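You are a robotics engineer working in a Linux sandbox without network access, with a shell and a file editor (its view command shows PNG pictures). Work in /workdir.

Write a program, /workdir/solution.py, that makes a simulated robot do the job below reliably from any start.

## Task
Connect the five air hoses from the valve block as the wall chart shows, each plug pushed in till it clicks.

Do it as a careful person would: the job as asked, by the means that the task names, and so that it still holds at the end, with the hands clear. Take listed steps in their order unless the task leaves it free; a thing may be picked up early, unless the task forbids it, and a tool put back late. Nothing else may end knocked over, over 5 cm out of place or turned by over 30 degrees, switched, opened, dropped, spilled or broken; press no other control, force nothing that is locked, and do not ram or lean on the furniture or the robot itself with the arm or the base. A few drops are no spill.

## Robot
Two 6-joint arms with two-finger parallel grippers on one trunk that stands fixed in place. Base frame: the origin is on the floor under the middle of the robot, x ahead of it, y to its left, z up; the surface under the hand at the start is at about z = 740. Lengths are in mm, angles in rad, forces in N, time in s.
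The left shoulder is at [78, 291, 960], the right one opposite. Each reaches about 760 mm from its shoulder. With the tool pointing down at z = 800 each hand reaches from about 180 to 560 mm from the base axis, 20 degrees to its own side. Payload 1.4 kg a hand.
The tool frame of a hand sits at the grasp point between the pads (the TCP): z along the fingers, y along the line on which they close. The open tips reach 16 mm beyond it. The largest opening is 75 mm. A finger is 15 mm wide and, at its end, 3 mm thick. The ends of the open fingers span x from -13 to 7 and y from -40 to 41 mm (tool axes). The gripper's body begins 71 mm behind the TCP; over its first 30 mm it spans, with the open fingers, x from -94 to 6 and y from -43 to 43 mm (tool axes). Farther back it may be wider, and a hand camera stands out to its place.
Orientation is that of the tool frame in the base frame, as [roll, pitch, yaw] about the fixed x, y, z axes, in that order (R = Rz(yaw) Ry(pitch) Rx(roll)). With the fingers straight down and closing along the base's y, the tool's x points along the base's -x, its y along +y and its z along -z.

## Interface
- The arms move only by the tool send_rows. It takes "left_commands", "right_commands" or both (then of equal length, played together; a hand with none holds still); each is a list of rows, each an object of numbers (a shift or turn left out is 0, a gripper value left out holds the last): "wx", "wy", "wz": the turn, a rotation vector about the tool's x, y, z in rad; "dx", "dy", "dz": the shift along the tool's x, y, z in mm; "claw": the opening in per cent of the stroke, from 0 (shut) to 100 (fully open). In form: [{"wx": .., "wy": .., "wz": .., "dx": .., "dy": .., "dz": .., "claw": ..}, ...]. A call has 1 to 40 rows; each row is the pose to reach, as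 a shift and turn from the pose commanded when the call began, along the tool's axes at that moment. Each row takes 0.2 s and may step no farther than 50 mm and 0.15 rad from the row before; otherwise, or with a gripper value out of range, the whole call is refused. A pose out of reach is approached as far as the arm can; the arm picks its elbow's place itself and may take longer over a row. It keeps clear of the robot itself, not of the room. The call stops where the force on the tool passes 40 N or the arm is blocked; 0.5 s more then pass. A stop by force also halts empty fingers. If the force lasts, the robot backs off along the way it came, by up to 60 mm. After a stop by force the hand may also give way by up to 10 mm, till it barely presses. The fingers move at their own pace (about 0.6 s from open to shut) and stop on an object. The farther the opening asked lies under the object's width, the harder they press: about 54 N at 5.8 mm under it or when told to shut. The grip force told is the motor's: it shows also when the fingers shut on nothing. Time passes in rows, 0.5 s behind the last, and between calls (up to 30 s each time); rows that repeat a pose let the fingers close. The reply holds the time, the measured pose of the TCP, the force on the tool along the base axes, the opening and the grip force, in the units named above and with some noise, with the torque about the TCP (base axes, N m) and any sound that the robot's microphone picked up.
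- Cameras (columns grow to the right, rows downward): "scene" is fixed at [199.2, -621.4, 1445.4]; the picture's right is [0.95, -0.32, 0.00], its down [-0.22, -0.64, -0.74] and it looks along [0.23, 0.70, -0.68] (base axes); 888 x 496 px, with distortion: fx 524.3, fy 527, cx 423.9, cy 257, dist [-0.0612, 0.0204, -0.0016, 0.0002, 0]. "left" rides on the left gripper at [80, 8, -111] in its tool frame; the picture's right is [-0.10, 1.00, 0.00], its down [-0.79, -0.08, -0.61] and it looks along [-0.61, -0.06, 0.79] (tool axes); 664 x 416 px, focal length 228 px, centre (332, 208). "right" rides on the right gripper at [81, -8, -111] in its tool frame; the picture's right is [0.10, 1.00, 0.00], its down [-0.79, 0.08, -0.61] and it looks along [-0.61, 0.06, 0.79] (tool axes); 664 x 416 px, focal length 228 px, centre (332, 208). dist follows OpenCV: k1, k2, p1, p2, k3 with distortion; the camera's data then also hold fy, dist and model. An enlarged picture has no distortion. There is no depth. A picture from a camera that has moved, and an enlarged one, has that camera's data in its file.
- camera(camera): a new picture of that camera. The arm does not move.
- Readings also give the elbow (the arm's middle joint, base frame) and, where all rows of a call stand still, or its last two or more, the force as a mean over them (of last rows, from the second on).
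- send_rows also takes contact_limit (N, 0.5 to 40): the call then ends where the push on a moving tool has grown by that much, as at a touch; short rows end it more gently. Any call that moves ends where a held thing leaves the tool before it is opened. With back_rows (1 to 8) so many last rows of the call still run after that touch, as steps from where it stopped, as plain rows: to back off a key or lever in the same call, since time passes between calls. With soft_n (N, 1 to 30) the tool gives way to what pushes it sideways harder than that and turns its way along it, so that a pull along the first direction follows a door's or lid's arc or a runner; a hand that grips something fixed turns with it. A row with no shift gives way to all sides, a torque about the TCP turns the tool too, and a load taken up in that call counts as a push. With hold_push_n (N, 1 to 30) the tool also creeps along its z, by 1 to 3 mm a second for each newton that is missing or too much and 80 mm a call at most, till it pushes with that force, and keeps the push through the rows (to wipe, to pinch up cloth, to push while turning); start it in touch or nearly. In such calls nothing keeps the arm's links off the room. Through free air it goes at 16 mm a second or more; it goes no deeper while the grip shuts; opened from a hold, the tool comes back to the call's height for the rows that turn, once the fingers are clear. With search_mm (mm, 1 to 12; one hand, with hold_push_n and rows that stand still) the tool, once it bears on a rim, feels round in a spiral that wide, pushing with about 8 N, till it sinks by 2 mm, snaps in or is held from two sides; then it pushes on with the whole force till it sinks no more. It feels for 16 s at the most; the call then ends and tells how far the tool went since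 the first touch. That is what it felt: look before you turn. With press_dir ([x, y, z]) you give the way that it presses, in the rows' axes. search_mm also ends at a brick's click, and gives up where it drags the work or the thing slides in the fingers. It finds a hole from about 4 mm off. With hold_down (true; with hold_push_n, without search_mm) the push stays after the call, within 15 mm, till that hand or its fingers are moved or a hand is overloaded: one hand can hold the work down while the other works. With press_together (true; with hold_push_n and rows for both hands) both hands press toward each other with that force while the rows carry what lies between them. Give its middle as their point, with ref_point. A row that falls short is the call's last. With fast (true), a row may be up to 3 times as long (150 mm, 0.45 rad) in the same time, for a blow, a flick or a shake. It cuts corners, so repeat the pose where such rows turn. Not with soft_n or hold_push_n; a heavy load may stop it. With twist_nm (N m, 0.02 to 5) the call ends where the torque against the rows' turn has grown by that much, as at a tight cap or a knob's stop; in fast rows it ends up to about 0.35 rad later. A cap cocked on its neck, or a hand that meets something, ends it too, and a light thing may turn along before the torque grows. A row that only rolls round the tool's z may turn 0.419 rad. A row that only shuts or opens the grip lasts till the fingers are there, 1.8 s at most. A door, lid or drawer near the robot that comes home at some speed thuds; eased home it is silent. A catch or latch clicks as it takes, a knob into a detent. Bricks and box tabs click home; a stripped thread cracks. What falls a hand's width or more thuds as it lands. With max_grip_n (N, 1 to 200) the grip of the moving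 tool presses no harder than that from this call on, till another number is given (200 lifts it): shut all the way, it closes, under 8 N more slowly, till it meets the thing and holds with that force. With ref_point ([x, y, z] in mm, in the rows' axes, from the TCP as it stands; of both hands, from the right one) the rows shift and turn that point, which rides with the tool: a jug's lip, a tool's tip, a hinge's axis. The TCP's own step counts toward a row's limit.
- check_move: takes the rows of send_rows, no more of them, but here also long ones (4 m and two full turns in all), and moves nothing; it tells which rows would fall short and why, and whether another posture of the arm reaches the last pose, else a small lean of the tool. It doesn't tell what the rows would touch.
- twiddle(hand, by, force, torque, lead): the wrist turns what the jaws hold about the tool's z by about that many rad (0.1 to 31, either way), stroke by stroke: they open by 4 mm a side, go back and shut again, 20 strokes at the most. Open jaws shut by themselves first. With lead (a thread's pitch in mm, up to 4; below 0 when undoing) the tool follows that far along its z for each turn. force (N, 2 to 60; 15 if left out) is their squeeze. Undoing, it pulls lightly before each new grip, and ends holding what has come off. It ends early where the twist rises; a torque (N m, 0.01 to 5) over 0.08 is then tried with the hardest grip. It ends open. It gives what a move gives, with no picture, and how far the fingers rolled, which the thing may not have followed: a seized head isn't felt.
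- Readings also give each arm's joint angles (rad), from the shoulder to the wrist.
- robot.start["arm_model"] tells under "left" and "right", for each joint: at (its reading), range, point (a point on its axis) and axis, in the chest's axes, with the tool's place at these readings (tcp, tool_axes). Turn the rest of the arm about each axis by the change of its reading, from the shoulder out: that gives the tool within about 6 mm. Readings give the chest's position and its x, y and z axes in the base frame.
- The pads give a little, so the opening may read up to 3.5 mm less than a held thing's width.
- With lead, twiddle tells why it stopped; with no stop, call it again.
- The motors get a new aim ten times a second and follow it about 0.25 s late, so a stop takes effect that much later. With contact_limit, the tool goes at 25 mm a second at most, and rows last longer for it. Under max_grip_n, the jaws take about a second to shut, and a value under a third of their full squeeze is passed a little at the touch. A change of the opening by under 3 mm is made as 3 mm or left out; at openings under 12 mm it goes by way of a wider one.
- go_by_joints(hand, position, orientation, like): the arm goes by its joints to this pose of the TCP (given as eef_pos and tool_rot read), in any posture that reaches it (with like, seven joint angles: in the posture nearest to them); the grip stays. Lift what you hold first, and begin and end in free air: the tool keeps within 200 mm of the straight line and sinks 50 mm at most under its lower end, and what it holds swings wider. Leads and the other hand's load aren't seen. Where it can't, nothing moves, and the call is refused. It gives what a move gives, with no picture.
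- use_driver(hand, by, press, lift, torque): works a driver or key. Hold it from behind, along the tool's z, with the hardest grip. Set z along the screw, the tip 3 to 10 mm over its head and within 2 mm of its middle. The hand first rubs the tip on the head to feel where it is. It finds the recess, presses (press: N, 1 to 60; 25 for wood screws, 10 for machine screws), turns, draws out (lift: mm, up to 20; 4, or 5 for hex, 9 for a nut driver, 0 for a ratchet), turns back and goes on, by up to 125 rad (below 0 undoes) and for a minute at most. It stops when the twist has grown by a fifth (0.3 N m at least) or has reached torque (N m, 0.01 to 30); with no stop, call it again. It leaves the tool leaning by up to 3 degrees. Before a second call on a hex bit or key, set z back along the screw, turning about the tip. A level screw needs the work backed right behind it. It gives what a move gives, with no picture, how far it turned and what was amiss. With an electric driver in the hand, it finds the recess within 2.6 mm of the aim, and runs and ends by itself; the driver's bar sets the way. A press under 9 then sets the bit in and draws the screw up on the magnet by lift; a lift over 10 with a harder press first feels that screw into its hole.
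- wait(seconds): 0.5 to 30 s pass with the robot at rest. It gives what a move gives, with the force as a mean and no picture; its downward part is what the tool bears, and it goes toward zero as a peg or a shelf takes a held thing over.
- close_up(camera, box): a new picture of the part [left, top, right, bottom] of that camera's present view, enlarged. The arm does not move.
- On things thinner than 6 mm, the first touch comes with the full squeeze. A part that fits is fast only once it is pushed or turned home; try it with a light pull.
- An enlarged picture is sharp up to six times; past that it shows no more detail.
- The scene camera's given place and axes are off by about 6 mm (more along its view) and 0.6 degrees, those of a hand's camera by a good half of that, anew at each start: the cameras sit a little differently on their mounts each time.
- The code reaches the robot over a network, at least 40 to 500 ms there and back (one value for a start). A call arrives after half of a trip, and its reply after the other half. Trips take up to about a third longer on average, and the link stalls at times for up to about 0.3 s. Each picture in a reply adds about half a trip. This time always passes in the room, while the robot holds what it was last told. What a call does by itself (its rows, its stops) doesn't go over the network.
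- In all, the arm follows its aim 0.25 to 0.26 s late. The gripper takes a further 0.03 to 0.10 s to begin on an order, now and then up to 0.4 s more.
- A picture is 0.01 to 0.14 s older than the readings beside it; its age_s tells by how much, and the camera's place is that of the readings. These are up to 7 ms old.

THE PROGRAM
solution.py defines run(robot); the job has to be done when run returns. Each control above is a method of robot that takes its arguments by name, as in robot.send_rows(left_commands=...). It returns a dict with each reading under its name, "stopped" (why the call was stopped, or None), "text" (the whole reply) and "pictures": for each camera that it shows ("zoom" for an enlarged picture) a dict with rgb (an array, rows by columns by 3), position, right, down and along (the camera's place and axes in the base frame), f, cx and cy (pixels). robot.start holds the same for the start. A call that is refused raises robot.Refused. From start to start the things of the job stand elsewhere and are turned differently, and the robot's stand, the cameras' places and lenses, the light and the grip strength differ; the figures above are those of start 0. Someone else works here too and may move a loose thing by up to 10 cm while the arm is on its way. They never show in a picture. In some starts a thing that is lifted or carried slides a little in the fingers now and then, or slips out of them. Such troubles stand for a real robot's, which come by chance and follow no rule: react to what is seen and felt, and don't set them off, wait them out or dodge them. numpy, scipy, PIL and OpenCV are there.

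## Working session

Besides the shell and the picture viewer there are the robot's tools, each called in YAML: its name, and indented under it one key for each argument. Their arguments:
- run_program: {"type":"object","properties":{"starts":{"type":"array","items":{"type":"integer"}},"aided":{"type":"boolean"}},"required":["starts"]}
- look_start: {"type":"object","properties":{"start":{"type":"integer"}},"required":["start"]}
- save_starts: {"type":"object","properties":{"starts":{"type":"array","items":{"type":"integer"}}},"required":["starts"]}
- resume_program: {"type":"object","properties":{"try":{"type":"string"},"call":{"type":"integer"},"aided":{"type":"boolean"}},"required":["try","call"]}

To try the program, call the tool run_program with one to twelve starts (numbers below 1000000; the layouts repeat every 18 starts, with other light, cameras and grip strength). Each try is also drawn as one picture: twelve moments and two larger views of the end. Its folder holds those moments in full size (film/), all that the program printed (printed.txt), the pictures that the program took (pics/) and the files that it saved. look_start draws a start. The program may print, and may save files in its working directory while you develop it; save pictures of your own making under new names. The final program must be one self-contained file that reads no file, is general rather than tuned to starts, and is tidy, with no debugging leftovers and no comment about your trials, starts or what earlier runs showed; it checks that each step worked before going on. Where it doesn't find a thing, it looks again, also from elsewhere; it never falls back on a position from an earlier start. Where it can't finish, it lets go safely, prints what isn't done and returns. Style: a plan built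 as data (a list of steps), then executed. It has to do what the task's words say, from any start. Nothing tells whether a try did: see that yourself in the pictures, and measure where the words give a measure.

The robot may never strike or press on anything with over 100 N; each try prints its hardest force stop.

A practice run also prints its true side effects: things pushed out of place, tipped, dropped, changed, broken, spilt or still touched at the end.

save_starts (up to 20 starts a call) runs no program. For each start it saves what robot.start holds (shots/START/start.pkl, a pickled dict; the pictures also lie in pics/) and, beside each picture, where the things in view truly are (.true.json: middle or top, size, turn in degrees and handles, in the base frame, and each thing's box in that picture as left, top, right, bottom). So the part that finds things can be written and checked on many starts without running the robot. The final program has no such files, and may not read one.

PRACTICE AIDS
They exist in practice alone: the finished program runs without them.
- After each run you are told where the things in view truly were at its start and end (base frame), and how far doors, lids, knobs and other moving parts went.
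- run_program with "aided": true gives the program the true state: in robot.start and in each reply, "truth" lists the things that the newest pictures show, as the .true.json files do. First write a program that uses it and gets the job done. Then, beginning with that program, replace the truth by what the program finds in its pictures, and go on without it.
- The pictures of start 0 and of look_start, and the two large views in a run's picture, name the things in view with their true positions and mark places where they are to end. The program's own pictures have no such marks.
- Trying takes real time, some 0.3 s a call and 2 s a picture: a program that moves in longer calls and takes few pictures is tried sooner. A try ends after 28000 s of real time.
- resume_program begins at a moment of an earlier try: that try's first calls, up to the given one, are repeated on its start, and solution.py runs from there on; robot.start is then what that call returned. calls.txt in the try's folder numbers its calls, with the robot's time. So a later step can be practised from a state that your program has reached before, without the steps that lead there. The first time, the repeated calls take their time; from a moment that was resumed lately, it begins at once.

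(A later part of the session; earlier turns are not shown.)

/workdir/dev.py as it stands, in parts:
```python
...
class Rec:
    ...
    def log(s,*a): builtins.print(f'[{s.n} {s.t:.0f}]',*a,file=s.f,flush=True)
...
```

```bash
cd /workdir && cat src/p2b_path.py src/p6_hand.py
```

```text
    def load(self, joints, point, force):
        """The lead of the aims that makes the hand press with this force and hold its attitude."""
        reading, points, axes = self.chain.forward(joints)
        to_read = reading @ inverse(self.tool_at(joints))
        levers = np.cross(axes, carry(to_read, point) - points)
        return levers @ (to_read[:3, :3] @ force) / self.STIFFNESS

    def press(self, pose, point, force):
        """Bear on a point with a force that rises, stays for a moment and eases off again."""
        joints = self.reachable_joints(pose)
        lead = self.load(joints, point, force)
        rise = np.linspace(0, 1, 2 + int(np.linalg.norm(force) / 4))
        self.follow([joints + share * lead for share in (*rise[1:], 1, 1, *rise[::-1])])

    # Keeping clear of the room.

    def clearance(self, pose, opening, held=None):
        """The least gap between the hand, with the plug it holds, and the things round it."""
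        points = hand_points(opening)
        if held is not None:
            points = np.vstack([points, held.hull()])
        points = carry(pose, points)
        return min(gap_to_boxes(points, self.boxes),
                   gap_to_boxes(carry(inverse(self.base()), points), self.stand[None]))

    def leg(self, first, last, bow):
        """Joint angles along a way that is straight (bow 0) or as the joints swing (bow 1)."""
        ends = self.tool_at(first)[:3, 3], self.tool_at(last)[:3, 3]
        count = max(np.linalg.norm(ends[1] - ends[0]) / 38, np.abs(last - first).max() / 0.11, 1)
        path = []
        for share in np.linspace(0, 1, int(np.ceil(count)) + 1)[1:]:
            joints = first + share * (last - first)
            pose = self.tool_at(joints)
            aside = ends[0] + share * (ends[1] - ends[0]) - pose[:3, 3]
            path.append(self.joints_for(shifted(pose, (1 - bow) * aside), joints))
        return path

    def route(self, goal, opening, held):
        """A way up, across and down that keeps within the joints' limits and clear of the room."""
        here = self.tool
        needed = min(12.0, *(self.clearance(pose, opening, held) - 1.5 for pose in (here, goal)))
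        for height, bow in itertools.product((75, 105, 135, 180), (0.0, 0.5, 1.0)):
            raised = [shifted(pose, max(0.0, height - pose[2, 3]) * Z) for pose in (here, goal)]
            stops = [self.joints, self.joints_for(raised[0], self.joints),
                     self.joints_for(raised[1]), self.joints_for(goal)]
            if any(self.chain.margin(joints) < 0.01 for joints in stops[1:]):
                continue
            legs = [self.leg(first, last, bend)
                    for first, last, bend in zip(stops, stops[1:], (0.0, bow, 0.0))]
            path = [joints for leg in legs for joints in leg]
            if (all(self.chain.margin(joints) > 0.005 for joints in path)
                    and all(self.tool_at(joints)[2, 3] > 60 for joints in legs[1])
                    and all(self.clearance(self.tool_at(joints), opening, held) >= needed
                            for joints in path)):
                return path
        raise Setback(f"the {self.hand} arm has no clear way to the place")

    def travel(self, goal, opening=None, held=None):
        widest = self.opening if opening is None else max(opening, self.opening)
        self.follow(self.route(goal, widest, held), opening, 45.0 if held is None else 25.0)

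    def own_pose(self, x, y, z, yaw=0.0, tilt=0.0, roll=0.0):
        """A pose given for the left arm in the base frame, mirrored for the right arm and
        brought within the joints' limits."""
        axes = attitude(self.side * yaw, tilt, self.side * roll)
        pose = frame(carry(self.base(), (x, self.side * y, z)), axes)
        joints = self.joints_for(pose)
        if joints is None:
            return pose
        return self.tool_at(np.clip(joints, *(self.chain.limits + (0.06, -0.06)).T))

    def park(self):
        """Wait at the side, out of the other arm's way, with the table in view."""
        goal = self.own_pose(290, 440, 970, 0, -8, -15)
        if np.linalg.norm(self.tool[:3, 3] - goal[:3, 3]) > 25:
            self.travel(goal)
        if not self.command_known:
            self.jump(self.joints_for(goal))

    def jump(self, joints):
        """Go by the joints through free air; after that the motors' aims are known again."""
        pose = self.chain.pose(joints)
        orientation = Rotation.from_matrix(pose[:3, :3]).as_euler("xyz")
        self.take(self.robot.go_by_joints(
            hand=self.hand, position=pose[:3, 3].tolist(), orientation=orientation.tolist(),
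            like=np.insert(joints, 2, 0.0).tolist()))
        self.command, self.command_known = pose, True


# ---------------------------------------------------------------- handling one plug

@dataclass(frozen=True)
class Grasp:
    """A way to take a plug that lies on the table; angles are in degrees."""

    tilt: float = 30.0
    roll: float = 0.0
    skew: float = 0.0
    backward: bool = False

    @property
    def opening(self):
        return (22.0 if self.roll == 0 else 19.0) + abs(self.skew) / 4

    def pose(self, plug):
        axes = attitude(plug.yaw + self.skew + 180 * self.backward, self.tilt, self.roll)
        lowest = HEEL if self.tilt >= 0 else TOE
        station = 8.7 if (self.tilt >= 0) != self.backward else 22.0
        roll = np.radians(abs(self.roll))
        depth = (PLUG_RADIUS - (self.opening / 2 + 3) * np.sin(roll)) / np.cos(roll)
        down = unit(axes[:, 1] * axes[2, 1] - Z)
        return frame(self.squared(plug).at(station) + depth * down - axes @ lowest, axes)

    def squared(self, plug):
        """The plug as the closing fingers turn it."""
        return Plug(plug.colour, plug.middle, turn(np.radians(self.skew) * Z) @ plug.direction)

    def suits(self, arm, plug, room=4.0):
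        pose = self.pose(plug)
        return all(arm.clearance(stop, self.opening) > room and arm.margin(stop) > 0.06
                   for stop in (pose, hover_over(pose)))


PUSHING_GRASPS = [Grasp(30, roll, skew) for roll in (0, 7, -7, 13, -13)
                  for skew in (0, 10, -10, 20, -20)]
MOVING_GRASPS = [Grasp(tilt, roll, 0, backward) for roll in (0, 7, -7, 13, -13, 20, -20, 27, -27)
                 for tilt in (15, 0, 30, -15, -30) for backward in (False, True)]


def hover_over(pose):
    return shifted(pose, 30 * unit(Z - pose[:3, 1] * pose[2, 1]))


def level(plug, height=PLUG_RADIUS):
    return Plug(plug.colour, np.r_[plug.middle[:2], height], unit(plug.direction * (1, 1, 0)))


def aimed(held, tip, roll):
    """The tool's pose that points the held plug straight at the rack with its tip there."""
    up = unit(np.cross(held.direction, Y))
    axes = turn(np.radians(roll) * X) @ np.array([held.direction, np.cross(up, held.direction), up])
    return frame(tip - axes @ held.at(PLUG_LENGTH), axes)


def home_in(socket, colour=""):
    return Plug(colour, socket - (SHOULDER_END - SLEEVE_MIDDLE) * X, X)


def pushing_roll(arm, held, socket):
    """A roll round the plug with which the arm can push it all the way home, or None."""
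    for roll in (0, -10 * arm.side, -20 * arm.side, 10 * arm.side):
        home = aimed(held, socket + NOSE_LENGTH * X, roll)
        stops = home, shifted(home, 35 * X), shifted(home, 35 * (Z - X))
        if (all(arm.clearance(shifted(home, -back * X), 13.0) > 0 for back in (0, 27))
                and all(arm.margin(stop) > 0.1 for stop in stops)):
            joints = arm.joints_for(home)
            if arm.chain.margin(joints + arm.load(joints, socket, CLICK_FORCES[-1] * X)) > 0:
                return roll
    return None


def see_lying(arm, plug, leeway, height=PLUG_RADIUS):
    seen = fit_plug(arm.look(plug.at(22.0), 4.5), level(plug, height), leeway)
    if seen.quality < 0.3:
        raise Setback(f"the {plug.colour} plug is no longer where it was")
    return level(seen, seen.middle[2])


def see_held(arm, held, depth):
    """How the plug lies in the fingers, in tool axes, with the picture that shows it."""
    if not 9 < arm.opening < 14.5:
        raise Setback(f"the fingers do not hold the {held.colour} plug, or not alone")
    tool = arm.tool
    view = arm.look(carry(tool, (-14, 0, 14)), 5)
    leeway = Leeway(5.0, 0.25, tip=0.02, depth=depth, turn=0.02)
    seen = fit_plug(view, held.moved(tool), leeway, tool[:3, 1], 5.5)
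    if seen.quality < 0.3:
        raise Setback(f"the {held.colour} plug lies askew in the fingers")
    return seen.moved(inverse(tool)), view


def pick(arm, plug, grasp):
    """Take the plug off the table; gives how it lies in the fingers. Fingers that come down on a
    hose beside it spread to roll that hose away."""
    arm.travel(hover_over(grasp.pose(plug)), grasp.opening)
    plug = see_lying(arm, plug, Leeway(14.0, 0.5))
    pose = grasp.pose(plug)
    if arm.clearance(pose, grasp.opening) < 1.5 or arm.margin(pose) < 0.02:
        raise Setback(f"the {plug.colour} plug has to be taken another way")
    trim = np.zeros(3)
    for attempt in range(3):
        arm.settle(between(pose, hover_over(pose), 0.5), tolerance=1.3)
        if arm.opening > grasp.opening + 3:
            arm.grip(max(grasp.opening - 3, 18.0))
        arm.settle(shifted(pose, trim - 3.0 * Z), tries=2, pace=2.5)
        height = plug.middle[2] + min(arm.tool[2, 3] - pose[2, 3], 2.0)
        plug = see_lying(arm, plug, Leeway(6.0, 0.2, rise=1.5), height)
        pose = grasp.pose(plug)
        error = arm.tool[:3, 3] - pose[:3, 3]
        if attempt == 2 or (abs(error @ plug.direction) < 2.2 and abs(error @ pose[:3, 1]) < 4.0
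                            and error[2] < 2.0):
            break
        trim = np.clip(trim - 0.7 * error * (1, 1, 0), -3, 3)
        if error[2] >= 2.0 and arm.clearance(pose, grasp.opening + 14) > 0:
            arm.grip(grasp.opening + 14)
    held = grasp.squared(plug).moved(inverse(arm.tool))
    held.middle[1] = held.direction[1] = 0.0
    arm.grip(0.0)
    arm.glide(shifted(hover_over(pose), 10 * Z))
    return see_held(arm, held, 2.0)[0]


def firmly_held(held):
    """Whether the pads have enough of the sleeve between them to push the plug home."""
    heel = HEEL - held.at(0.0)
    depth = heel @ np.cross(Y, held.direction)
    return depth > 2.0 and 2 < heel @ held.direction < 20 and held.direction[2] < 0.68


def lower(arm, pose, held):
    arm.travel(hover_over(pose), held=held)
    arm.glide(shifted(pose, 2.0 * Z), pace=4.0)


def let_go(arm):
    arm.grip(max(24.0, arm.opening))
    arm.glide(shifted(arm.tool, 32 * Z - 4 * X), pace=8.0)


def aim_error(arm, held, socket):
    """The plug in the fingers, the camera's line of sight past its tip, and by how much that line
    misses the socket's hole (None if the hole is hidden)."""
    held, view = see_held(arm, held, 0.3)
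    plug = held.moved(arm.tool)
    hole = find_hole(view, socket, plug, arm.tool)
    sight = unit(plug.at(PLUG_LENGTH) - view.eye)
    return held, sight, None if hole is None else view.eye - sight * view.eye[0] / sight[0] - hole


def touch(arm, held, point, sight, roll):
    """Set the plug's tip lightly on the rack. The run-up takes up the play of all joints in the
    same way each time, so that a small change of the point moves the tip by just as much."""
    path = np.array([arm.reachable_joints(aimed(held, point + distance * sight, roll))
                     for distance in (-12, -12, -10, -7, -4, -2, 0, 2, 4, 4)])
    path[:3] += np.outer((1, 1, 0.5), np.sign(path[0] - path[-1]) * (0.012, 0, 0, 0, 0.02, 0.02))
    path[-1] += arm.load(path[-1], point, 1.5 * X)
    arm.follow(path)


def push(arm, held, roll, force):
    """Push or pull the plug along its axis; gives how far its tip then stands inside the rack."""
    tip = carry(arm.tool, held.at(PLUG_LENGTH))
    with contextlib.suppress(Setback):
        arm.press(aimed(held, tip + 5 * (force > 0) * X, roll), tip, force * X)
    return carry(arm.tool, held.at(PLUG_LENGTH))[0]


def enter(arm, held, socket, roll):
    """Start the plug's nose in the socket; gives how the plug then lies in the fingers."""
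    arm.travel(aimed(held, socket - 14 * X, roll), held=held)
    held, sight, _ = aim_error(arm, held, socket)
    point = socket + 0.5 * Z
    for attempt in range(8):
        touch(arm, held, point, sight, roll)
        held, sight, miss = aim_error(arm, held, socket)
        if miss is None or np.linalg.norm(miss) < 1.5:
            mouth = carry(arm.tool, held.at(PLUG_LENGTH))[0]
            if push(arm, held, roll, ENTRY_FORCE + attempt / 2) > mouth + 3.0:
                held = see_held(arm, held, 0.3)[0]
                if carry(arm.tool, held.at(PLUG_LENGTH))[0] > mouth + 2.5:
                    return held
        if miss is None:
            point = socket + 2.0 * turn(2.4 * attempt * X) @ Y
        else:
            point = point - miss * (1.0 if np.linalg.norm(miss) > 2 else 0.6)
    raise Setback(f"the {held.colour} plug does not go into its socket")


def click_home(arm, held, roll):
    """Push the plug in till it clicks, and try it with a light pull."""
    started = carry(arm.tool, held.at(PLUG_LENGTH))[0]
    for force in CLICK_FORCES:
        depth = push(arm, held, roll, force)
        clicked = any(sound in str(arm.reply.get("heard")) for sound in ("snap", "click"))
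        if clicked:
            break
    pull = TEST_PULL if clicked else 1.5 * TEST_PULL
    if push(arm, held, roll, -pull) < depth - 3.5 or not (clicked or depth > started + 3.5):
        raise Setback(f"the {held.colour} plug has not clicked home")
```

```bash
cd /workdir && cat src/p7_job.py; cat hooks.py; cat sm.sh lg.sh
```

```text
# ---------------------------------------------------------------- the job

# Where a hand looks from when a plug is not seen from the sides, as in FIRST_LOOKS.
TABLE_LOOKS = ((320, 250, 930, 0, -12), (320, 60, 930, 0, -12), (330, 420, 900, 0, -20),
               (330, 150, 900, -40, 10), (330, 330, 900, 40, 10))


@dataclass(frozen=True)
class Step:
    """Plug one end of a hose into a socket; its other end belongs in the socket named mate."""

    colour: str
    socket: int
    mate: int

    def __str__(self):
        return f"the {self.colour} hose's plug at its {'valve' if self.socket in VALVES else 'port'}"

    def ranked(self, plugs):
        """The hose's loose plugs, first the one that lies on this socket's side."""
        side = SOCKETS[self.socket, 1] - SOCKETS[self.mate, 1]
        return sorted(plugs, key=lambda plug: -side * plug.middle[1])


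class Bench:
    """Both arms, and what is known of the hoses."""

    def __init__(self, robot):
        self.arms = [Arm(robot, hand) for hand in ("left", "right")]
        self.seated = {}
        self.spots, self.clutter = {}, {}
        self.carrying = None

    def note_seated(self, seated):
        self.seated = seated
        corners = np.array([(-SHOULDER_END - 5, -PLUG_RADIUS, -PLUG_RADIUS),
                            (0, PLUG_RADIUS, PLUG_RADIUS)])
        for arm in self.arms:
            arm.boxes = np.array([*ROOM_BOXES, *(SOCKETS[socket] + corners for socket in seated)])

    def park(self):
        for arm in sorted(self.arms, key=lambda arm: arm.reading[2, 3]):
            arm.park()

    def nearer_first(self, point):
        return sorted(self.arms, key=lambda arm: arm.side * (arm.base()[1, 3] - point[1]))

    def pushers(self, socket):
        """The arms that can push a plug into the socket."""
        plug = home_in(SOCKETS[socket])
        held = plug.moved(inverse(PUSHING_GRASPS[0].pose(plug)))
        return [arm for arm in self.nearer_first(plug.middle)
                if pushing_roll(arm, held, SOCKETS[socket]) is not None]

    # Finding loose plugs.

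    def survey(self, arms):
        """Note what lies on the table, and where plugs may be, as these arms see it."""
        self.spots = {colour: [] for colour in COLOURS}
        for arm in arms:
            view = arm.look()
            points, shares = table_shares(view)
            for colour, share in shares.items():
                self.clutter.setdefault(colour, []).append(points[share > 0.5])
                self.spots[colour] += [
                    (score - 1e-4 * np.linalg.norm(place - view.eye), place, arm)
                    for score, place in sleeve_spots(points, share)
                    if all(np.linalg.norm(np.cross(home_in(SOCKETS[socket]).middle - view.eye,
                                                   unit(place - view.eye))) > 13
                           for socket in self.seated)]

    def survey_from_sides(self):
        self.park()
        self.clutter = {}
        self.survey(self.arms)

    def identify(self, colour, count, found=(), where=lambda place: True):
        """Look closely at the likely spots of a colour till so many plugs are known."""
        found = list(found)
        spots = sorted((spot for spot in self.spots[colour] if where(spot[1])),
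                       key=lambda spot: -spot[0])
        for _, place, arm in spots[:8]:
            if len(found) < count and all(np.linalg.norm(place - plug.middle) > 16
                                          for plug in found):
                plug = fit_plug(arm.look(place, 6), Plug(colour, place, X), Leeway(7.0, np.pi))
                if plug.quality > 0.35 and all(np.linalg.norm(plug.middle - other.middle) > 12
                                               for other in found):
                    found.append(level(plug))
        return found

    def loose_plugs(self, colour):
        """The hose's loose plugs; looks from other places too if the last survey shows none."""
        count = 2 - list(self.seated.values()).count(colour)
        found = self.identify(colour, count)
        for index, (look, arm) in enumerate(itertools.product(TABLE_LOOKS, self.arms)):
            if len(found) == count or (found and index >= 4):
                break
            with contextlib.suppress(Setback):
                arm.travel(arm.own_pose(*look))
                self.survey([arm])
                found = self.identify(colour, count, found)
            arm.park()
        return found

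    # Moving plugs.

    def resting_pose(self, arm, grasp, plug, step):
        """Where to lay a plug down: near, in the open, and handy for the arm that plugs it in."""
        places = [Plug(plug.colour, np.array([x, y, PLUG_RADIUS]), turn(yaw * Z) @ X)
                  for x in range(-250, -89, 20) for y in range(-340, 341, 20)
                  for yaw in np.radians(np.arange(-120, 121, 30))]
        if step.mate in self.seated:
            anchor = SOCKETS[step.mate] - 70 * X
            places = [place for place in places
                      if np.linalg.norm(place.at(-30.0) - anchor) < HOSE_LENGTH - 90]
        others = [points for colour, seen in self.clutter.items() if colour != plug.colour
                  for points in seen]
        gaps = cKDTree(np.vstack(others)).query([place.hull() for place in places])[0].min(axis=1)
        costs = [np.linalg.norm(place.middle - plug.middle) + 12 * max(0.0, 26 - gap)
                 + 150 * np.linalg.norm(place.direction - plug.direction)
                 for place, gap in zip(places, gaps)]
        upright, pushers = replace(grasp, roll=0.0, skew=0.0), self.pushers(step.socket)
        for index in np.argsort(costs):
            if upright.suits(arm, places[index], 15) and any(
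                    all(replace(PUSHING_GRASPS[0], skew=skew).suits(pusher, places[index], 15)
                        for skew in (-15, 15)) for pusher in pushers):
                return upright.pose(places[index])
        return grasp.pose(plug)

    def take_up(self, arm, grasp, plug, step):
        self.carrying = arm, grasp, plug, step
        return pick(arm, plug, grasp)

    def put_down(self):
        """Lay down the plug that a hand holds, if any, and lift that hand clear."""
        if self.carrying is not None:
            (arm, grasp, plug, step), self.carrying = self.carrying, None
            try:
                if 3 < arm.opening < 14.5:
                    held = plug.moved(inverse(grasp.pose(plug)))
                    lower(arm, self.resting_pose(arm, grasp, plug, step), held)
            finally:
                let_go(arm)

    def move_aside(self, plug, step, variant):
        """Lay a plug where it is easy to take; tells whether a hand could get at it."""
        ways = ((arm, grasp) for grasp in MOVING_GRASPS for arm in self.nearer_first(plug.middle)
                if grasp.suits(arm, plug))
        ways = list(itertools.islice(ways, variant + 1))
        if ways:
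            self.take_up(*ways[variant % len(ways)], plug, step)
            self.put_down()
        return bool(ways)

    def clear_under(self, step, plan, variant):
        """Move away a plug of another hose that could not be got at once the socket is filled."""
        def under(place):
            return place[0] > -70 and abs(place[1] - SOCKETS[step.socket, 1]) < 55

        waiting = [other for other in plan
                   if other.colour != step.colour and other.socket not in self.seated]
        for other in {other.colour: other for other in waiting}.values():
            for plug in self.identify(other.colour, 1, where=under):
                if self.move_aside(plug, other, variant):
                    return True
        return False

    def plug_in(self, plug, step, variant):
        """Take the plug and push it home; tells whether it lay so that this could be done."""
        ways = [(arm, grasp) for arm in self.pushers(step.socket) for grasp in PUSHING_GRASPS
                if grasp.suits(arm, plug)]
        if not ways:
            return False
        ways.sort(key=lambda way: 2 * abs(way[1].roll) + abs(way[1].skew))
        arm, grasp = ways[variant % len(ways)]
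        held = self.take_up(arm, grasp, plug, step)
        roll = pushing_roll(arm, held, SOCKETS[step.socket])
        if roll is None or not firmly_held(held):
            raise Setback(f"the {step.colour} plug cannot be pushed as it lies in the fingers")
        click_home(arm, enter(arm, held, SOCKETS[step.socket], roll), roll)
        self.carrying = None
        try:
            let_go(arm)
        finally:
            self.note_seated({**self.seated, step.socket: step.colour})
        return True

    def connect(self, step, plan, attempt):
        """Carry out one step. Later attempts take the plug in other ways."""
        for moves in range(5):
            self.survey_from_sides()
            if attempt < 3 and moves < 2 and self.clear_under(step, plan, attempt):
                continue
            for plug in step.ranked(self.loose_plugs(step.colour)):
                if (moves or attempt % 3 < 2) and self.plug_in(plug, step, attempt // 2):
                    return
                if self.move_aside(plug, step, attempt):
                    break
            else:
                raise Setback(f"no loose {step.colour} plug is in sight and reach")
        raise Setback(f"the {step.colour} plug does not stay where it can be taken")

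    def shows_seated(self, socket):
        """Whether a socket's plug is seen in it, from the sides or else from close by."""
        def seen_by(arm):
            return fit_plug(arm.look(plug.middle, 6), plug, Leeway(10.0, 0.1, 4.0)).quality > 0.3

        plug = home_in(SOCKETS[socket], self.seated[socket])
        self.park()
        arms = self.nearer_first(plug.middle)
        if any(map(seen_by, arms)):
            return True
        arms[0].travel(frame(SOCKETS[socket] + 75 * (Z - X), attitude(0, 20)), STROKE)
        return seen_by(arms[0])

    def inspect(self):
        """Look at each filled socket once more, and strike out those whose plug is gone."""
        self.note_seated({socket: colour for socket, colour in self.seated.items()
                          if self.shows_seated(socket)})

    def persist(self, action, attempts):
        """Try an action till it works; after each setback the hands let go and withdraw."""
        troubles = Setback, self.arms[0].robot.Refused
        for attempt in range(attempts):
            try:
                return action(attempt)
            except troubles as trouble:
                reason = str(trouble)
            for tidy_up in (self.put_down, self.park):
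                with contextlib.suppress(*troubles):
                    tidy_up()
        raise Setback(reason)


def get_ready(bench):
    """Calibrate both arms and read the chart; gives its rows."""
    for arm in bench.arms:
        bench.persist(lambda _: bench.park(), 3)
        bench.persist(lambda _, arm=arm: calibrate_arm(arm), 3)
    bench.persist(lambda _: bench.park(), 3)
    reader = bench.nearer_first(CHART_ROWS[2])[0]
    return bench.persist(lambda attempt: study_chart(reader, 25.0 * reader.side * attempt), 4)


def make_plan(bench, chart):
    """The steps in their order. Hoses near the rack come first, before others arch over them; of a
    hose's ends, first the one that drags the other end least."""
    bench.survey_from_sides()
    plugs = {colour: bench.identify(colour, 2) for colour in COLOURS}

    def distance(row):
        return min((-plug.middle[0] for plug in plugs[row[0]]), default=np.inf)

    def drag(step):
        return sum(np.linalg.norm(plug.middle - SOCKETS[step.socket])
                   for plug in step.ranked(plugs[step.colour])[1:])

    return [step for colour, valve, port in sorted(chart, key=distance)
            for step in sorted((Step(colour, valve, port), Step(colour, port, valve)), key=drag)]


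def execute(bench, plan):
    """Work through the plan, coming back to steps that failed; gives why each of those failed."""
    reasons = {}
    for _ in range(3):
        for step in plan:
            if step.socket not in bench.seated:
                try:
                    bench.persist(lambda attempt, step=step: bench.connect(step, plan, attempt), 6)
                except Setback as setback:
                    reasons[step] = str(setback)
        with contextlib.suppress(Setback):
            bench.persist(lambda _: bench.inspect(), 2)
        if len(bench.seated) == len(plan):
            break
    return {step: reasons.get(step, "it has come out again")
            for step in plan if step.socket not in bench.seated}


def run(robot):
    bench = Bench(robot)
    try:
        chart = get_ready(bench)
        plan = bench.persist(lambda _: make_plan(bench, chart), 3)
        undone = execute(bench, plan)
    except Setback as setback:
        undone = {"all five hoses": str(setback)}
    with contextlib.suppress(Setback):
        bench.persist(lambda _: bench.park(), 3)
    for what, reason in undone.items():
        print(f"Not done: {what} ({reason}).")
    if not undone:
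        print("All five hoses are connected as the chart shows.")
from dev import *
import traceback
def hook(S,R,name,post=None,cls=None,dump=True,pre=None):
    o=S if cls is None else getattr(S,cls)
    if not hasattr(o,name): return
    f=getattr(o,name)
    def g(*a,**k):
        if pre: pre(*a,**k)
        try: r=f(*a,**k)
        except (S.Setback,R.Refused) as e:
            R.log('  !',name,type(e).__name__,e, R.dump(name,(a,k,None)) if dump else ''); raise
        i=R.dump(name,(a,k,r)) if dump else None
        if post:
            try: post(i,r,*a,**k)
            except Exception as e: R.log('hookerr',name,repr(e))
        return r
    setattr(o,name,g)
def armstate(a): return {k:v for k,v in a.__dict__.items() if k not in('robot','reply')}
def standard(S,R):
    def near(a,col):
        c=S.carry(S.inverse(a.base()),a.tool[:3,3]); return [(t['centre'],t['tilt']) for t in R.truth if t['name']==col+' hose plug' and np.linalg.norm(t['centre']-c)<90]
    for n in('find_socket_row','find_fingertips','read_chart'): hook(S,R,n,lambda i,r,*a,n=n:R.log(n,i,r if n=='read_chart' or r is None else len(r[0])))
    hook(S,R,'send_batch',lambda i,r,a,b,*_:R.log('   ',a.hand[0],len(b),a.tool[:3,3],'lead',(a.lead()*1000).round(),'w',a.opening,'F',a.reply[a.hand+'_wrist_force']),'Arm',False)
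    hook(S,R,'settle',lambda i,r,a,p,*_,**k:R.log('  settle',a.tool[:3,3]-p[:3,3],np.degrees(S.turn_of(a.tool[:3,:3]@p[:3,:3].T))),'Arm',False)
    hook(S,R,'jump',lambda i,r,a,*_:R.log('  jump',a.hand,(a.lead()*1000).round()),'Arm',False)
    hook(S,R,'fit_plug',lambda i,r,v,g,*a:R.log('  fit',i,r.colour,r.middle,r.direction,'q %.2f'%r.quality,'off',r.middle-g.middle))
    hook(S,R,'find_hole',lambda i,r,v,s,p,t:R.log('  hole',r if r is None else r-s,'tip',p.at(44.6)-s),dump=False)
    hook(S,R,'aim_error',lambda i,r,a,h,s:R.log('  miss',r[2],near(a,h.colour)),dump=False)
    hook(S,R,'push',lambda i,r,a,h,ro,F:R.log('  push',F,'depth %.1f'%r,a.reply.get('heard')),dump=False)
    f=S.table_shares; S.table_shares=lambda v,*a:(R.log('  table',R.dump('table',v)),f(v,*a))[1]
    def hd(p):
        up=S.unit(np.cross(p.direction,S.Y)); e=S.HEEL-p.at(0.); return 'heel s %.1f depth %.1f y %.1f tilt %.1f skew %.1f'%(e@p.direction,-e@up,p.middle[1],np.degrees(np.arctan2(p.direction[2],-p.direction[0])),np.degrees(p.direction[1]))
    hook(S,R,'see_held',lambda i,r,a,*_:R.log('  held',hd(r[0]),'w',a.opening),dump=False)
    def cal(i,r,a):
        m=np.linalg.norm(a.misses(a.errors),axis=1); R.log('CAL',a.hand,len(a.sightings),np.percentile(m,[50,90,100]),m[-2:],a.errors[12:15],a.errors[18:21],a.errors[24:],a.stand[1,0]); R.dump('arm',armstate(a))
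    hook(S,R,'calibrate_arm',cal,dump=False)
    hook(S,R,'make_plan',lambda i,r,*a:R.log('PLAN',[(s.colour,s.socket) for s in r]),dump=False)
    hook(S,R,'connect',lambda i,r,b,s,*a:R.log('DONE',s.colour,s.socket),'Bench',False,lambda b,s,p,k:R.log('STEP',s.colour,s.socket,'attempt',k))
    hook(S,R,'take_up',None,'Bench',False,lambda b,a,g,p,s:R.log('TAKE',a.hand,p.colour,p.middle.round(),'yaw %.0f'%p.yaw,tuple(g.__dict__.values())))
    hook(S,R,'resting_pose',lambda i,r,*a:R.log('REST',r[:3,3].round(),'yaw %.0f'%np.degrees(np.arctan2(-r[0,1],r[1,1]))),'Bench',False)
    hook(S,R,'inspect',lambda i,r,b:R.log('INSPECT',sorted(b.seated)),'Bench',False)
    for n in('put_down','park'): hook(S,R,n,None,'Bench',False)
def main(robot):
    S=load(); R=Rec(robot); standard(S,R); open('src.py','w').write(source())
    try: S.run(R)
    except Exception as e: R.log('EXC',traceback.format_exc()); print('EXC',repr(e))
    R.log('END cpu %.0f'%time.process_time())
#!/bin/bash
for d in "$@"; do echo "== $d"; grep -E "^\[[0-9 ]+\] ([A-Z]|  !|   reply)|Error" $d/log.txt | grep -v "'heard: snap'\] $" | cut -c1-${W:-170}; done
#!/bin/bash
awk -F'[][ ]' -v a=$2 -v b=$3 '/^\[/ && $2>=a && $2<=b' runs/$1/log.txt | sed 's/  */ /g' | cut -c1-${W:-150}
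```

```bash
cd /workdir && cat > sm.sh <<'EOF'
#!/bin/bash
for d in "$@"; do echo "== $d"; grep -E "^\[[0-9 ]+\] ([A-Z]|  !|   reply)|Error" $d/log.txt | grep -v "'heard: snap'\] $" | awk '{k=$0; sub(/^\[[0-9 ]+\]/,"",k)} k!=p && !s[$0]++ {print} {p=k}' | cut -c1-${W:-150} | head -${N:-70}; done
EOF
cat dev.py; cat src/p5_setup.py; N=45 ./sm.sh runs/022_start9
```

```text
import re, sys, pickle, builtins, glob, types, time, os
import numpy as np, cv2
np.set_printoptions(precision=2,suppress=True,linewidth=220)
def source(): return ''.join(open(f).read() for f in sorted(glob.glob('/workdir/src/p*.py')))
def load(src=None):
    m=types.ModuleType('sol'); sys.modules['sol']=m; src=src or source()
    import linecache; linecache.cache['sol.py']=(len(src),None,src.splitlines(True),'sol.py')
    exec(compile(src,'sol.py','exec'),m.__dict__)
    def gs(v):
        d=dict(v.__dict__); d['rgb']=cv2.imencode('.png',d['rgb'].astype(np.uint8),[cv2.IMWRITE_PNG_COMPRESSION,1])[1]; d['free']=cv2.imencode('.png',d['free'].astype(np.uint8))[1]; return d
    def ss(v,d):
        v.__dict__.update(d); v.rgb=cv2.imdecode(d['rgb'],1).astype(np.float32); v.free=cv2.imdecode(d['free'],0).astype(np.float32)
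    m.View.__getstate__=gs; m.View.__setstate__=ss
    return m
class Rec:
    def __init__(s,robot):
        s.r=robot; s.start=robot.start; s.Refused=robot.Refused; s.n=0; s.truth={}; s.t=0
        s.f=open('log.txt','w'); os.makedirs('rec',exist_ok=True); s.k=0; s.note(robot.start)
    def note(s,r):
        s.t=r.get('t',s.t)
        if r.get('truth'): s.truth=r['truth']
    def log(s,*a): builtins.print(f'[{s.n} {s.t:.0f}]',*a,file=s.f,flush=True)
    def dump(s,name,obj):
        s.k+=1; pickle.dump(obj,open(f'rec/{s.k:04d}_{s.n}_{name}.pkl','wb')); return s.k
    def __getattr__(s,name):
        def f(**kw):
            r=getattr(s.r,name)(**kw); s.n+=1; s.note(r)
            ex=[l for l in r['text'].splitlines() if not re.match(r'(t|(left|right)_(eef_pos|tool_rot|wrist_force|mean force|wrist_torque|width|grasp_force|joint angles|elbow)|(left|right) joints allow.*|chest \w+|stops so far):',l)] if name not in('camera','close_up') else []
            if ex: s.log('   reply',name,ex,'' if not r.get('stopped') else 'STOPPED')
            return r
        return f
def save(n,im): cv2.imwrite(n,np.ascontiguousarray(np.clip(im,0,255).astype(np.uint8)[...,::-1]) if im.ndim==3 else np.clip(im,0,255).astype(np.uint8))
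def mont(n,ims,cols,scale=1):
    ims=[cv2.resize(np.asarray(i,np.float32),None,fx=scale,fy=scale,interpolation=cv2.INTER_AREA if scale<1 else cv2.INTER_LINEAR) for i in ims]; ims=[np.dstack([i]*3) if i.ndim==2 else i for i in ims]
    h=max(i.shape[0] for i in ims)+2; w=max(i.shape[1] for i in ims)+2; out=np.zeros((h*-(-len(ims)//cols),w*cols,3))
    for k,i in enumerate(ims): out[k//cols*h:k//cols*h+i.shape[0],k%cols*w:k%cols*w+i.shape[1]]=i
    save(n,out)
def recs(run,name='*'): return [pickle.load(open(f,'rb')) for f in sorted(glob.glob(f'/workdir/runs/{run}/rec/*_{name}.pkl'))]
def drawplug(v,p,size=300,mm=32):
    import sol as S
    pts,ac=S.outline_points(v.eye,p.middle[None],p.direction[None]); c=v.project(p.at(22.)); k=size/2/(mm*v.focal/((p.middle-v.eye)@v.camera[:3,2]))
    M=np.array([[k,0,size/2-k*c[0]],[0,k,size/2-k*c[1]]]); im=np.clip(cv2.warpAffine(v.rgb,M,(size,size),flags=cv2.INTER_CUBIC),0,255).astype(np.uint8)
    for u in (v.project(pts[0])-c)*k+size/2: cv2.circle(im,(int(u[0]*16),int(u[1]*16)),8,(255,0,255),-1,cv2.LINE_AA,4)
    cv2.putText(im,f'{p.quality:.2f}',(2,14),0,.5,(0,255,255)); return im
def mkarm(st):
    import sol
    a=sol.Arm.__new__(sol.Arm); a.__dict__.update(st); return a


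# ---------------------------------------------------------------- getting to know the place

# Poses are (x, y, z, yaw, tilt, roll) of the left hand in the base frame. FIRST_LOOKS are where
# the rack is sought; in CALIBRATION_LOOKS x counts from the rack's face.
FIRST_LOOKS = ((330, 60, 930, 0, 40), (330, -10, 940, 0, 44), (340, 140, 950, -10, 42),
               (390, 40, 910, 0, 40), (290, 60, 960, -10, 36))
CALIBRATION_LOOKS = ((-140, 130, 890, 0, 42), (-90, 210, 840, 0, 35), (-45, 270, 800, 0, 30),
                     (-110, 340, 820, -25, 30), (-160, 260, 830, -55, 25),
                     (-170, 180, 800, -80, 30), (-130, 40, 860, -40, 15), (-45, -10, 800, 0, 30),
                     (-150, 90, 830, 25, 30), (-170, 170, 810, 55, 28), (-140, 200, 830, 75, 15),
                     (-200, 300, 900, 10, 5))


def locate_rack(arm):
    for look in FIRST_LOOKS:
        arm.travel(arm.own_pose(*look), opening=0.0)
        view = arm.look()
        row = find_socket_row(view)
        if row is not None:
            arm.sightings = [(view.joints, *row)]
            arm.calibrate()
            if np.median(np.linalg.norm(arm.misses(arm.errors), axis=1)) < 3:
                return
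            arm.sightings, arm.errors = [], arm.USUAL.copy()
    raise Setback("the rack's sockets are not to be seen")


def measure_fingers(arm):
    """See where the fingertips lie in the hand's own camera."""
    found = []
    for x, y in ((300, 200), (350, 150), (320, 90), (380, 250), (280, 280), (360, 40)):
        arm.travel(arm.own_pose(x, y, 860, 0, -20), opening=STROKE)
        arm.grip(STROKE)
        tips = HEEL + np.outer((-1, 1), Y) * (arm.opening / 2 + 1.5)
        bearings = find_fingertips(arm.look(carry(arm.tool, HEEL), 3.6), carry(arm.tool, tips))
        if bearings is None:
            continue
        if any(np.abs(bearings - other).max() < 0.002 for other in found):
            arm.fingertips = [(tips, bearings)] * 3
            return
        found.append(bearings)
    raise Setback(f"the {arm.hand} fingertips are not to be seen")


def calibrate_arm(arm):
    """Learn the arm's errors from how the rack and the chart look from many poses."""
    locate_rack(arm)
    for x, *rest in CALIBRATION_LOOKS:
        face = carry(inverse(arm.base()), SOCKETS[4])[0]
        pose = arm.own_pose(face + x, *rest)
        if arm.margin(pose) < 0.05 or arm.clearance(pose, 0.0) < 15:
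            continue
        arm.travel(pose)
        view = arm.look()
        landmarks = find_landmarks(view)
        if landmarks is not None:
            arm.sightings.append((view.joints, *landmarks))
            arm.calibrate()
    measure_fingers(arm)
    arm.calibrate()
    measure_stand(arm)
    misses = np.linalg.norm(arm.misses(arm.errors), axis=1)
    if len(arm.sightings) < 6 or np.percentile(misses, 75) > 7:
        raise Setback(f"the {arm.hand} camera's views of the rack do not agree")


def measure_stand(arm):
    """See where the front edge of the robot's own dark stand lies for this arm."""
    arm.travel(arm.own_pose(300, 250, 930, 0, -22), opening=0.0)
    view = arm.look()
    points = grid(np.array([STAND[1, 0], arm.side * 200, STAND[0, 2]]), Y, X, 180, 28, 1.0)
    seen = carry(arm.base(), points)
    light = blurred(np.log(view.sample(seen).mean(axis=-1) + 10), 1.0)
    steps = np.mean(np.clip(np.diff(light, axis=0), -0.1, 0.1) * view.shows(seen)[:-1], axis=1)
    if steps.max() > 0.02:
        arm.stand[1, 0] = points[steps.argmax(), 0, 0] + 3


def study_chart(arm, y):
    """Read the labels over the sockets and then the chart, from in front of the valve block."""
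    arm.travel(frame((-135, y, 190), attitude(0, 42)), opening=0.0)
    label_views = [arm.look(socket + LABEL_RISE * Z, 6) for socket in SOCKETS]
    arm.travel(frame((-80, y, 315), attitude(0, 65)))
    columns = CHART_VALVE_Y, BAR_LEFT, CHART_PORT_Y
    return read_chart([arm.look(CHART_ROWS[2] + y * Y, 2.2) for y in columns], label_views)
== runs/022_start9
[36 58] CAL left 13 [1.49 2.98 4.86] [0.15 0.11] [-551.59 -101.17 -740.62] [2.85 0.78 2.29] [ 1.09 -0.61 -4.7 ] 166.0
[63 100] CAL right 9 [0.95 2.64 4.  ] [0.46 0.5 ] [-548.42 -100.9  -755.39] [ 0.31 -2.04 -1.32] [-1.5  -1.81 -2.01] 158.0
[98 119] PLAN [('blue', 3), ('blue', 0), ('green', 4), ('green', 9), ('yellow', 2), ('yellow', 7), ('red', 5), ('red', 1), ('white', 6), ('white', 8)]
[98 119] STEP blue 3 attempt 0
[103 119] TAKE right blue [ -41. -327.    7.] yaw -84 (15, 0, 0, False)
[105 162]   ! take_up Setback the blue plug has to be taken another way 
[105 162]   ! connect Setback the blue plug has to be taken another way 
[108 172] STEP blue 3 attempt 1
[113 172] TAKE right blue [ -39. -326.    7.] yaw -83 (15, 7, 0, False)
[113 172]   ! take_up Setback the right arm has no clear way to the place 
[113 172]   ! connect Setback the right arm has no clear way to the place 
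[114 179]   ! put_down Setback the right arm does not reach the place 
[114 179] STEP blue 3 attempt 2
[119 179] TAKE right blue [ -39. -327.    7.] yaw -83 (15, 7, 0, False)
[119 179]   ! take_up Setback the right arm has no clear way to the place 
[119 179]   ! connect Setback the right arm has no clear way to the place 
[120 187]   ! put_down Setback the right arm does not reach the place 
[120 187] STEP blue 3 attempt 3
[124 187] TAKE right blue [ -39. -327.    7.] yaw -84 (-15, -7, 0, True)
[124 187]   ! take_up Setback the right arm has no clear way to the place 
[124 187]   ! connect Setback the right arm has no clear way to the place 
[125 193]   ! put_down Setback the right arm does not reach the place 
[125 193] STEP blue 3 attempt 4
[129 193] TAKE right blue [ -39. -326.    7.] yaw -84 (-15, -7, 0, True)
[129 193]   ! take_up Setback the right arm has no clear way to the place 
[129 193]   ! connect Setback the right arm has no clear way to the place 
[130 199]   ! put_down Setback the right arm does not reach the place 
[130 199] STEP blue 3 attempt 5
[134 199] TAKE right blue [ -39. -326.    7.] yaw -84 (-30, -7, 0, True)
[134 199]   ! take_up Setback the right arm has no clear way to the place 
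[134 199]   ! connect Setback the right arm has no clear way to the place 
[135 204]   ! put_down Setback the right arm does not reach the place 
[135 204] STEP blue 0 attempt 0
[139 204] TAKE left blue [-71.  97.   7.] yaw 92 (30, 0, -10, False)
[160 253] DONE blue 0
[160 253] STEP green 4 attempt 0
[165 256] TAKE right green [-215.  103.    7.] yaw 106 (30, 0, 0, False)
[189 308] DONE green 4
[189 308] STEP green 9 attempt 0
[193 312] TAKE right green [-115. -309.    7.] yaw -73 (30, 0, 0, False)
[214 358] DONE green 9
[214 358] STEP yellow 2 attempt 0
[214 358]   ! park Setback the right arm has no clear way to the place 
[214 358]   ! connect Setback the right arm has no clear way to the place 
[214 358] STEP yellow 2 attempt 1
```

```bash
cd /workdir && for s in 8 16 0 14; do N=300 W=190 ./sm.sh runs/022_start$s | grep -vE "STEP|CAL|! connect" | awk '!s[$0]++' | head -42; done
```

```text
== runs/022_start8
[101 128] PLAN [('blue', 3), ('blue', 0), ('yellow', 7), ('yellow', 2), ('white', 6), ('white', 8), ('red', 5), ('red', 1), ('green', 4), ('green', 9)]
[107 128] TAKE left white [-65.  39.   7.] yaw -77 (15, 0, 0, False)
[109 157]   ! take_up Setback the white plug is no longer where it was 
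[118 165] TAKE left white [-65.  41.   7.] yaw -77 (0, 0, 0, False)
[120 176]   ! take_up Setback the white plug is no longer where it was 
[133 184] TAKE left blue [ -86. -158.    7.] yaw -103 (30, 0, 0, False)
[160 236] REST [-150. -151.   17.] yaw -90
[169 249] TAKE left blue [-152. -175.    7.] yaw -105 (30, 0, 10, False)
[190 294] DONE blue 3
[209 326] TAKE left blue [-44. 267.   7.] yaw 98 (30, 0, -20, False)
[231 367] DONE blue 0
[236 371] TAKE right yellow [ -96. -307.    7.] yaw -81 (30, 0, 0, False)
[256 414] DONE yellow 7
[260 418] TAKE right yellow [-139.  114.    7.] yaw 94 (30, 0, 0, False)
[269 434]   ! take_up Setback the yellow plug is no longer where it was 
[275 444] TAKE right yellow [-123.  120.    7.] yaw 96 (30, 0, 0, False)
[280 456]    reply send_rows ['stopped in row 2 (right hand): the force on the tool passed its limit at 40 N (the readings are from after the stop); the commanded pose is now the measured on
[280 456]   ! send_batch Setback the right arm stopped in row 2 (right hand): the force on the tool passed its limit at 40 N (the readings are from after the stop); the commanded pose is now
[280 456]   ! settle Setback the right arm stopped in row 2 (right hand): the force on the tool passed its limit at 40 N (the readings are from after the stop); the commanded pose is now the
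[280 456]   ! take_up Setback the right arm stopped in row 2 (right hand): the force on the tool passed its limit at 40 N (the readings are from after the stop); the commanded pose is now th
[282 459]    reply send_rows ['stopped in row 5 (right hand): the force on the tool passed its limit at 40 N (the readings are from after the stop); the commanded pose is now the measured on
[282 459]   ! send_batch Setback the right arm stopped in row 5 (right hand): the force on the tool passed its limit at 40 N (the readings are from after the stop); the commanded pose is now
[282 459]   ! put_down Setback the right arm stopped in row 5 (right hand): the force on the tool passed its limit at 40 N (the readings are from after the stop); the commanded pose is now t
[282 459]   ! park Setback the right arm has no clear way to the place 
[282 459]   ! inspect Setback the right arm has no clear way to the place 
[282 459] END cpu 139
== runs/022_start16
[84 105] PLAN [('white', 6), ('white', 8), ('blue', 3), ('blue', 0), ('yellow', 2), ('yellow', 7), ('red', 5), ('red', 1), ('green', 4), ('green', 9)]
[87 105] TAKE right blue [ -56. -114.    7.] yaw -87 (15, 0, 0, False)
[98 138] REST [-150. -115.   17.] yaw -90
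[107 152] TAKE right white [-109.  207.    7.] yaw 82 (30, 0, 0, False)
[127 193] DONE white 6
[131 197] TAKE right white [ -32. -201.    7.] yaw -58 (30, 7, 0, False)
[150 236]    reply send_rows ['heard: snap', 'stopped in row 10 (right hand): the arm was blocked; the commanded pose is now the measured one'] STOPPED
[150 236]   ! send_batch Setback the right arm stopped in row 10 (right hand): the arm was blocked; the commanded pose is now the measured one 
[153 240] DONE white 8
[159 245] TAKE left blue [-158. -129.    7.] yaw -104 (30, 0, 0, False)
[188 297] DONE blue 3
[192 301] TAKE left blue [-49. 299.   7.] yaw 76 (30, 0, 0, False)
[217 350] DONE blue 0
[222 354] TAKE right yellow [-98. 336.   7.] yaw 90 (30, 0, 0, False)
[244 396] DONE yellow 2
[248 399] TAKE right yellow [-75. -92.   7.] yaw -90 (30, 0, 10, False)
[270 444] DONE yellow 7
[275 448] TAKE right red [-171. -292.    7.] yaw -77 (30, 0, 0, False)
[296 490] DONE red 5
[300 494] TAKE right red [-255.  124.    7.] yaw 103 (30, 7, 0, False)
[301 500]    reply send_rows ["right hand out of reach, approached as far as the arm can: row 16 (row 16: the arm would meet the robot's body; short by 7.0 mm and 0.017 rad)"] 
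[303 502]    reply send_rows ["right hand out of reach, approached as far as the arm can: row 2 (row 2: the arm would meet the robot's body; short by 12.0 mm and 0.017 rad)"] 
[304 502]    reply send_rows ["right hand out of reach, approached as far as the arm can: row 1 (row 1: the arm would meet the robot's body; short by 5.0 mm and 0.017 rad)"] 
[305 503]    reply send_rows ["right hand out of reach, approached as far as the arm can: row 1 (row 1: the arm would meet the robot's body; short by 6.0 mm and 0.0 rad)"] 
[307 505]    reply send_rows ["right hand out of reach, approached as far as the arm can: row 2 (row 2: the arm would meet the robot's body; short by 5.0 mm and 0.0 rad)"] 
[308 506]    reply send_rows ["right hand out of reach, approached as far as the arm can: row 2 (row 2: the arm would meet the robot's body; short by 4.0 mm and 0.0 rad)"] 
[313 510]    reply send_rows ["right hand out of reach, approached as far as the arm can: row 1 (row 1: the arm would meet the robot's body; short by 7.0 mm and 0.0 rad)"] 
[316 514]    reply send_rows ["right hand out of reach, approached as far as the arm can: row 7 (row 7: the arm would meet the robot's body; short by 5.0 mm and 0.0 rad)"] 
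[322 520]    reply send_rows ["stopped in row 2 (right hand): the arm was blocked (arm near the robot's body); the commanded pose is now the measured one"] STOPPED
[322 520]   ! send_batch Setback the right arm stopped in row 2 (right hand): the arm was blocked (arm near the robot's body); the commanded pose is now the measured one 
[322 520]   ! settle Setback the right arm stopped in row 2 (right hand): the arm was blocked (arm near the robot's body); the commanded pose is now the measured one 
[322 520]   ! take_up Setback the right arm stopped in row 2 (right hand): the arm was blocked (arm near the robot's body); the commanded pose is now the measured one 
[324 521]    reply send_rows ["right hand out of reach, approached as far as the arm can: row 1 (row 1: the arm would meet the robot's body; short by 5.0 mm and 0.0 rad)"] 
[325 522]    reply send_rows ["right hand out of reach, approached as far as the arm can: row 1 (row 1: the arm would meet the robot's body; short by 8.0 mm and 0.0 rad)"] 
[329 524] TAKE right red [-255.  124.    7.] yaw 104 (30, 7, 0, False)
[330 529]    reply send_rows ["right hand out of reach, approached as far as the arm can: row 16 (row 16: the arm would meet the robot's body; short by 15.0 mm and 0.052 rad)"] 
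[332 531]    reply send_rows ["right hand out of reach, approached as far as the arm can: row 2 (row 2: the arm would meet the robot's body; short by 5.0 mm and 0.0 rad)"] 
[336 535]    reply send_rows ["right hand out of reach, approached as far as the arm can: row 3 (row 3: the arm would meet the robot's body; short by 4.0 mm and 0.0 rad)"] 
[337 536]    reply send_rows ["right hand out of reach, approached as far as the arm can: row 2 (row 2: the arm would meet the robot's body; short by 5.0 mm and 0.017 rad)"] 
[349 550]    reply send_rows ["stopped in row 2 (right hand): the arm was blocked (arm near the robot's body); the commanded pose is now the measured one"] STOPPED
[349 550]   ! send_batch Setback the right arm stopped in row 2 (right hand): the arm was blocked (arm near the robot's body); the commanded pose is now the measured one 
== runs/022_start0
[90 130] PLAN [('blue', 3), ('blue', 0), ('white', 6), ('white', 8), ('yellow', 2), ('yellow', 7), ('red', 5), ('red', 1), ('green', 4), ('green', 9)]
[94 130] TAKE left blue [ -52. -252.    7.] yaw -87 (30, 0, 10, False)
[103 174]   ! take_up Setback the blue plug is no longer where it was 
[110 184] TAKE left blue [ -53. -252.    7.] yaw -84 (30, 0, 0, False)
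[110 184]   ! take_up Setback the left arm has no clear way to the place 
[111 190]   ! put_down Setback the left arm does not reach the place 
[115 190] TAKE right blue [ -53. -253.    7.] yaw -84 (0, 0, 0, False)
[125 213] REST [-150. -260.   16.] yaw -90
[134 229] TAKE left blue [-157. -257.    7.] yaw -94 (30, 0, 10, False)
[163 288] DONE blue 3
[167 291] TAKE left blue [-25. 172.   7.] yaw 48 (30, -13, 0, False)
[189 337] DONE blue 0
[195 340] TAKE right white [-89. 120.   7.] yaw 87 (30, 0, 0, False)
[226 406] DONE white 6
[230 410] TAKE left white [-270.  222.    7.] yaw 64 (-30, 13, 0, False)
[231 417]    reply send_rows ["left hand out of reach, approached as far as the arm can: row 15 (row 15: the arm would meet the robot's body; short by 8.0 mm and 0.0 rad)"] 
[232 417]   ! take_up Setback the white plug is no longer where it was 
[234 421]    reply send_rows ["left hand out of reach, approached as far as the arm can: row 1 (row 1: the arm would meet the robot's body; short by 9.0 mm and 0.0 rad)"] 
[239 426] TAKE right white [-103. -314.    7.] yaw -91 (30, 0, 0, False)
[260 473] DONE white 8
[266 479] TAKE left yellow [-135.  345.    7.] yaw 84 (30, 0, 0, False)
[267 489]    reply send_rows ['stopped in row 20 (left hand): the force on the tool passed its limit at 40 N (the readings are from after the stop); the commanded pose is now the measured on
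[267 489]   ! send_batch Setback the left arm stopped in row 20 (left hand): the force on the tool passed its limit at 40 N (the readings are from after the stop); the commanded pose is now 
[267 489]   ! take_up Setback the left arm stopped in row 20 (left hand): the force on the tool passed its limit at 40 N (the readings are from after the stop); the commanded pose is now the
[275 498] TAKE left yellow [-135.  345.    7.] yaw 84 (30, 0, 0, False)
[296 544] DONE yellow 2
[300 548] TAKE left yellow [-174.  -86.    7.] yaw -86 (30, 0, 0, False)
[331 606] DONE yellow 7
[336 611] TAKE left red [-197. -199.    7.] yaw -93 (30, 0, 0, False)
[363 668] DONE red 5
[367 672] TAKE left red [-177.  232.    7.] yaw 87 (30, 0, 0, False)
[387 716] DONE red 1
[392 720] TAKE left green [-268.  209.    7.] yaw 91 (15, 20, 0, False)
[404 742] REST [-190.  195.   17.] yaw 90
[413 757] TAKE right green [-192.  195.    7.] yaw 91 (30, 0, 0, False)
[437 810] DONE green 4
[441 814] TAKE right green [-267. -229.    7.] yaw -71 (-30, -13, 0, False)
[442 822]    reply send_rows ["right hand out of reach, approached as far as the arm can: row 20 (row 20: the arm would meet the robot's body; short by 15.0 mm and 0.0 rad)"] 
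[444 824]    reply send_rows ["right hand out of reach, approached as far as the arm can: row 1 (row 1: the arm would meet the robot's body; short by 7.0 mm and 0.017 rad)"] 
[448 832]    reply send_rows ["right hand out of reach, approached as far as the arm can: row 18 (row 18: the arm would meet the robot's body; short by 5.0 mm and 0.0 rad)"] 
[470 865]   ! see_held Setback the fingers do not hold the green plug, or not alone 
== runs/022_start14
[102 130] PLAN [('blue', 3), ('blue', 0), ('white', 6), ('white', 8), ('yellow', 7), ('yellow', 2), ('red', 5), ('red', 1), ('green', 4), ('green', 9)]
[106 130] TAKE left blue [ -80. -124.    7.] yaw -79 (30, 0, 0, False)
[137 207] DONE blue 3
[142 210] TAKE left yellow [-36. 338.   7.] yaw 74 (30, 0, 0, False)
[154 231] REST [-90. 311.  17.] yaw 90
[162 245] TAKE left blue [-136.  314.    7.] yaw 99 (30, 0, 0, False)
[181 289]    reply send_rows ['heard: snap', 'stopped in row 10 (left hand): the arm was blocked; the commanded pose is now the measured one'] STOPPED
[181 289]   ! send_batch Setback the left arm stopped in row 10 (left hand): the arm was blocked; the commanded pose is now the measured one 
[184 294] DONE blue 0
[190 299] TAKE left white [-252.   -1.    7.] yaw -128 (30, 0, 0, False)
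[213 351] DONE white 6
[217 355] TAKE left white [-123. -179.    7.] yaw -107 (15, 0, 0, False)
[229 376] REST [-132. -196.   17.] yaw -60
[230 379]   ! put_down Setback the left arm does not reach the place 
[230 379]   ! park Setback the left arm has no clear way to the place 
[230 379]   ! inspect Setback the left arm has no clear way to the place 
[230 379] END cpu 112
```

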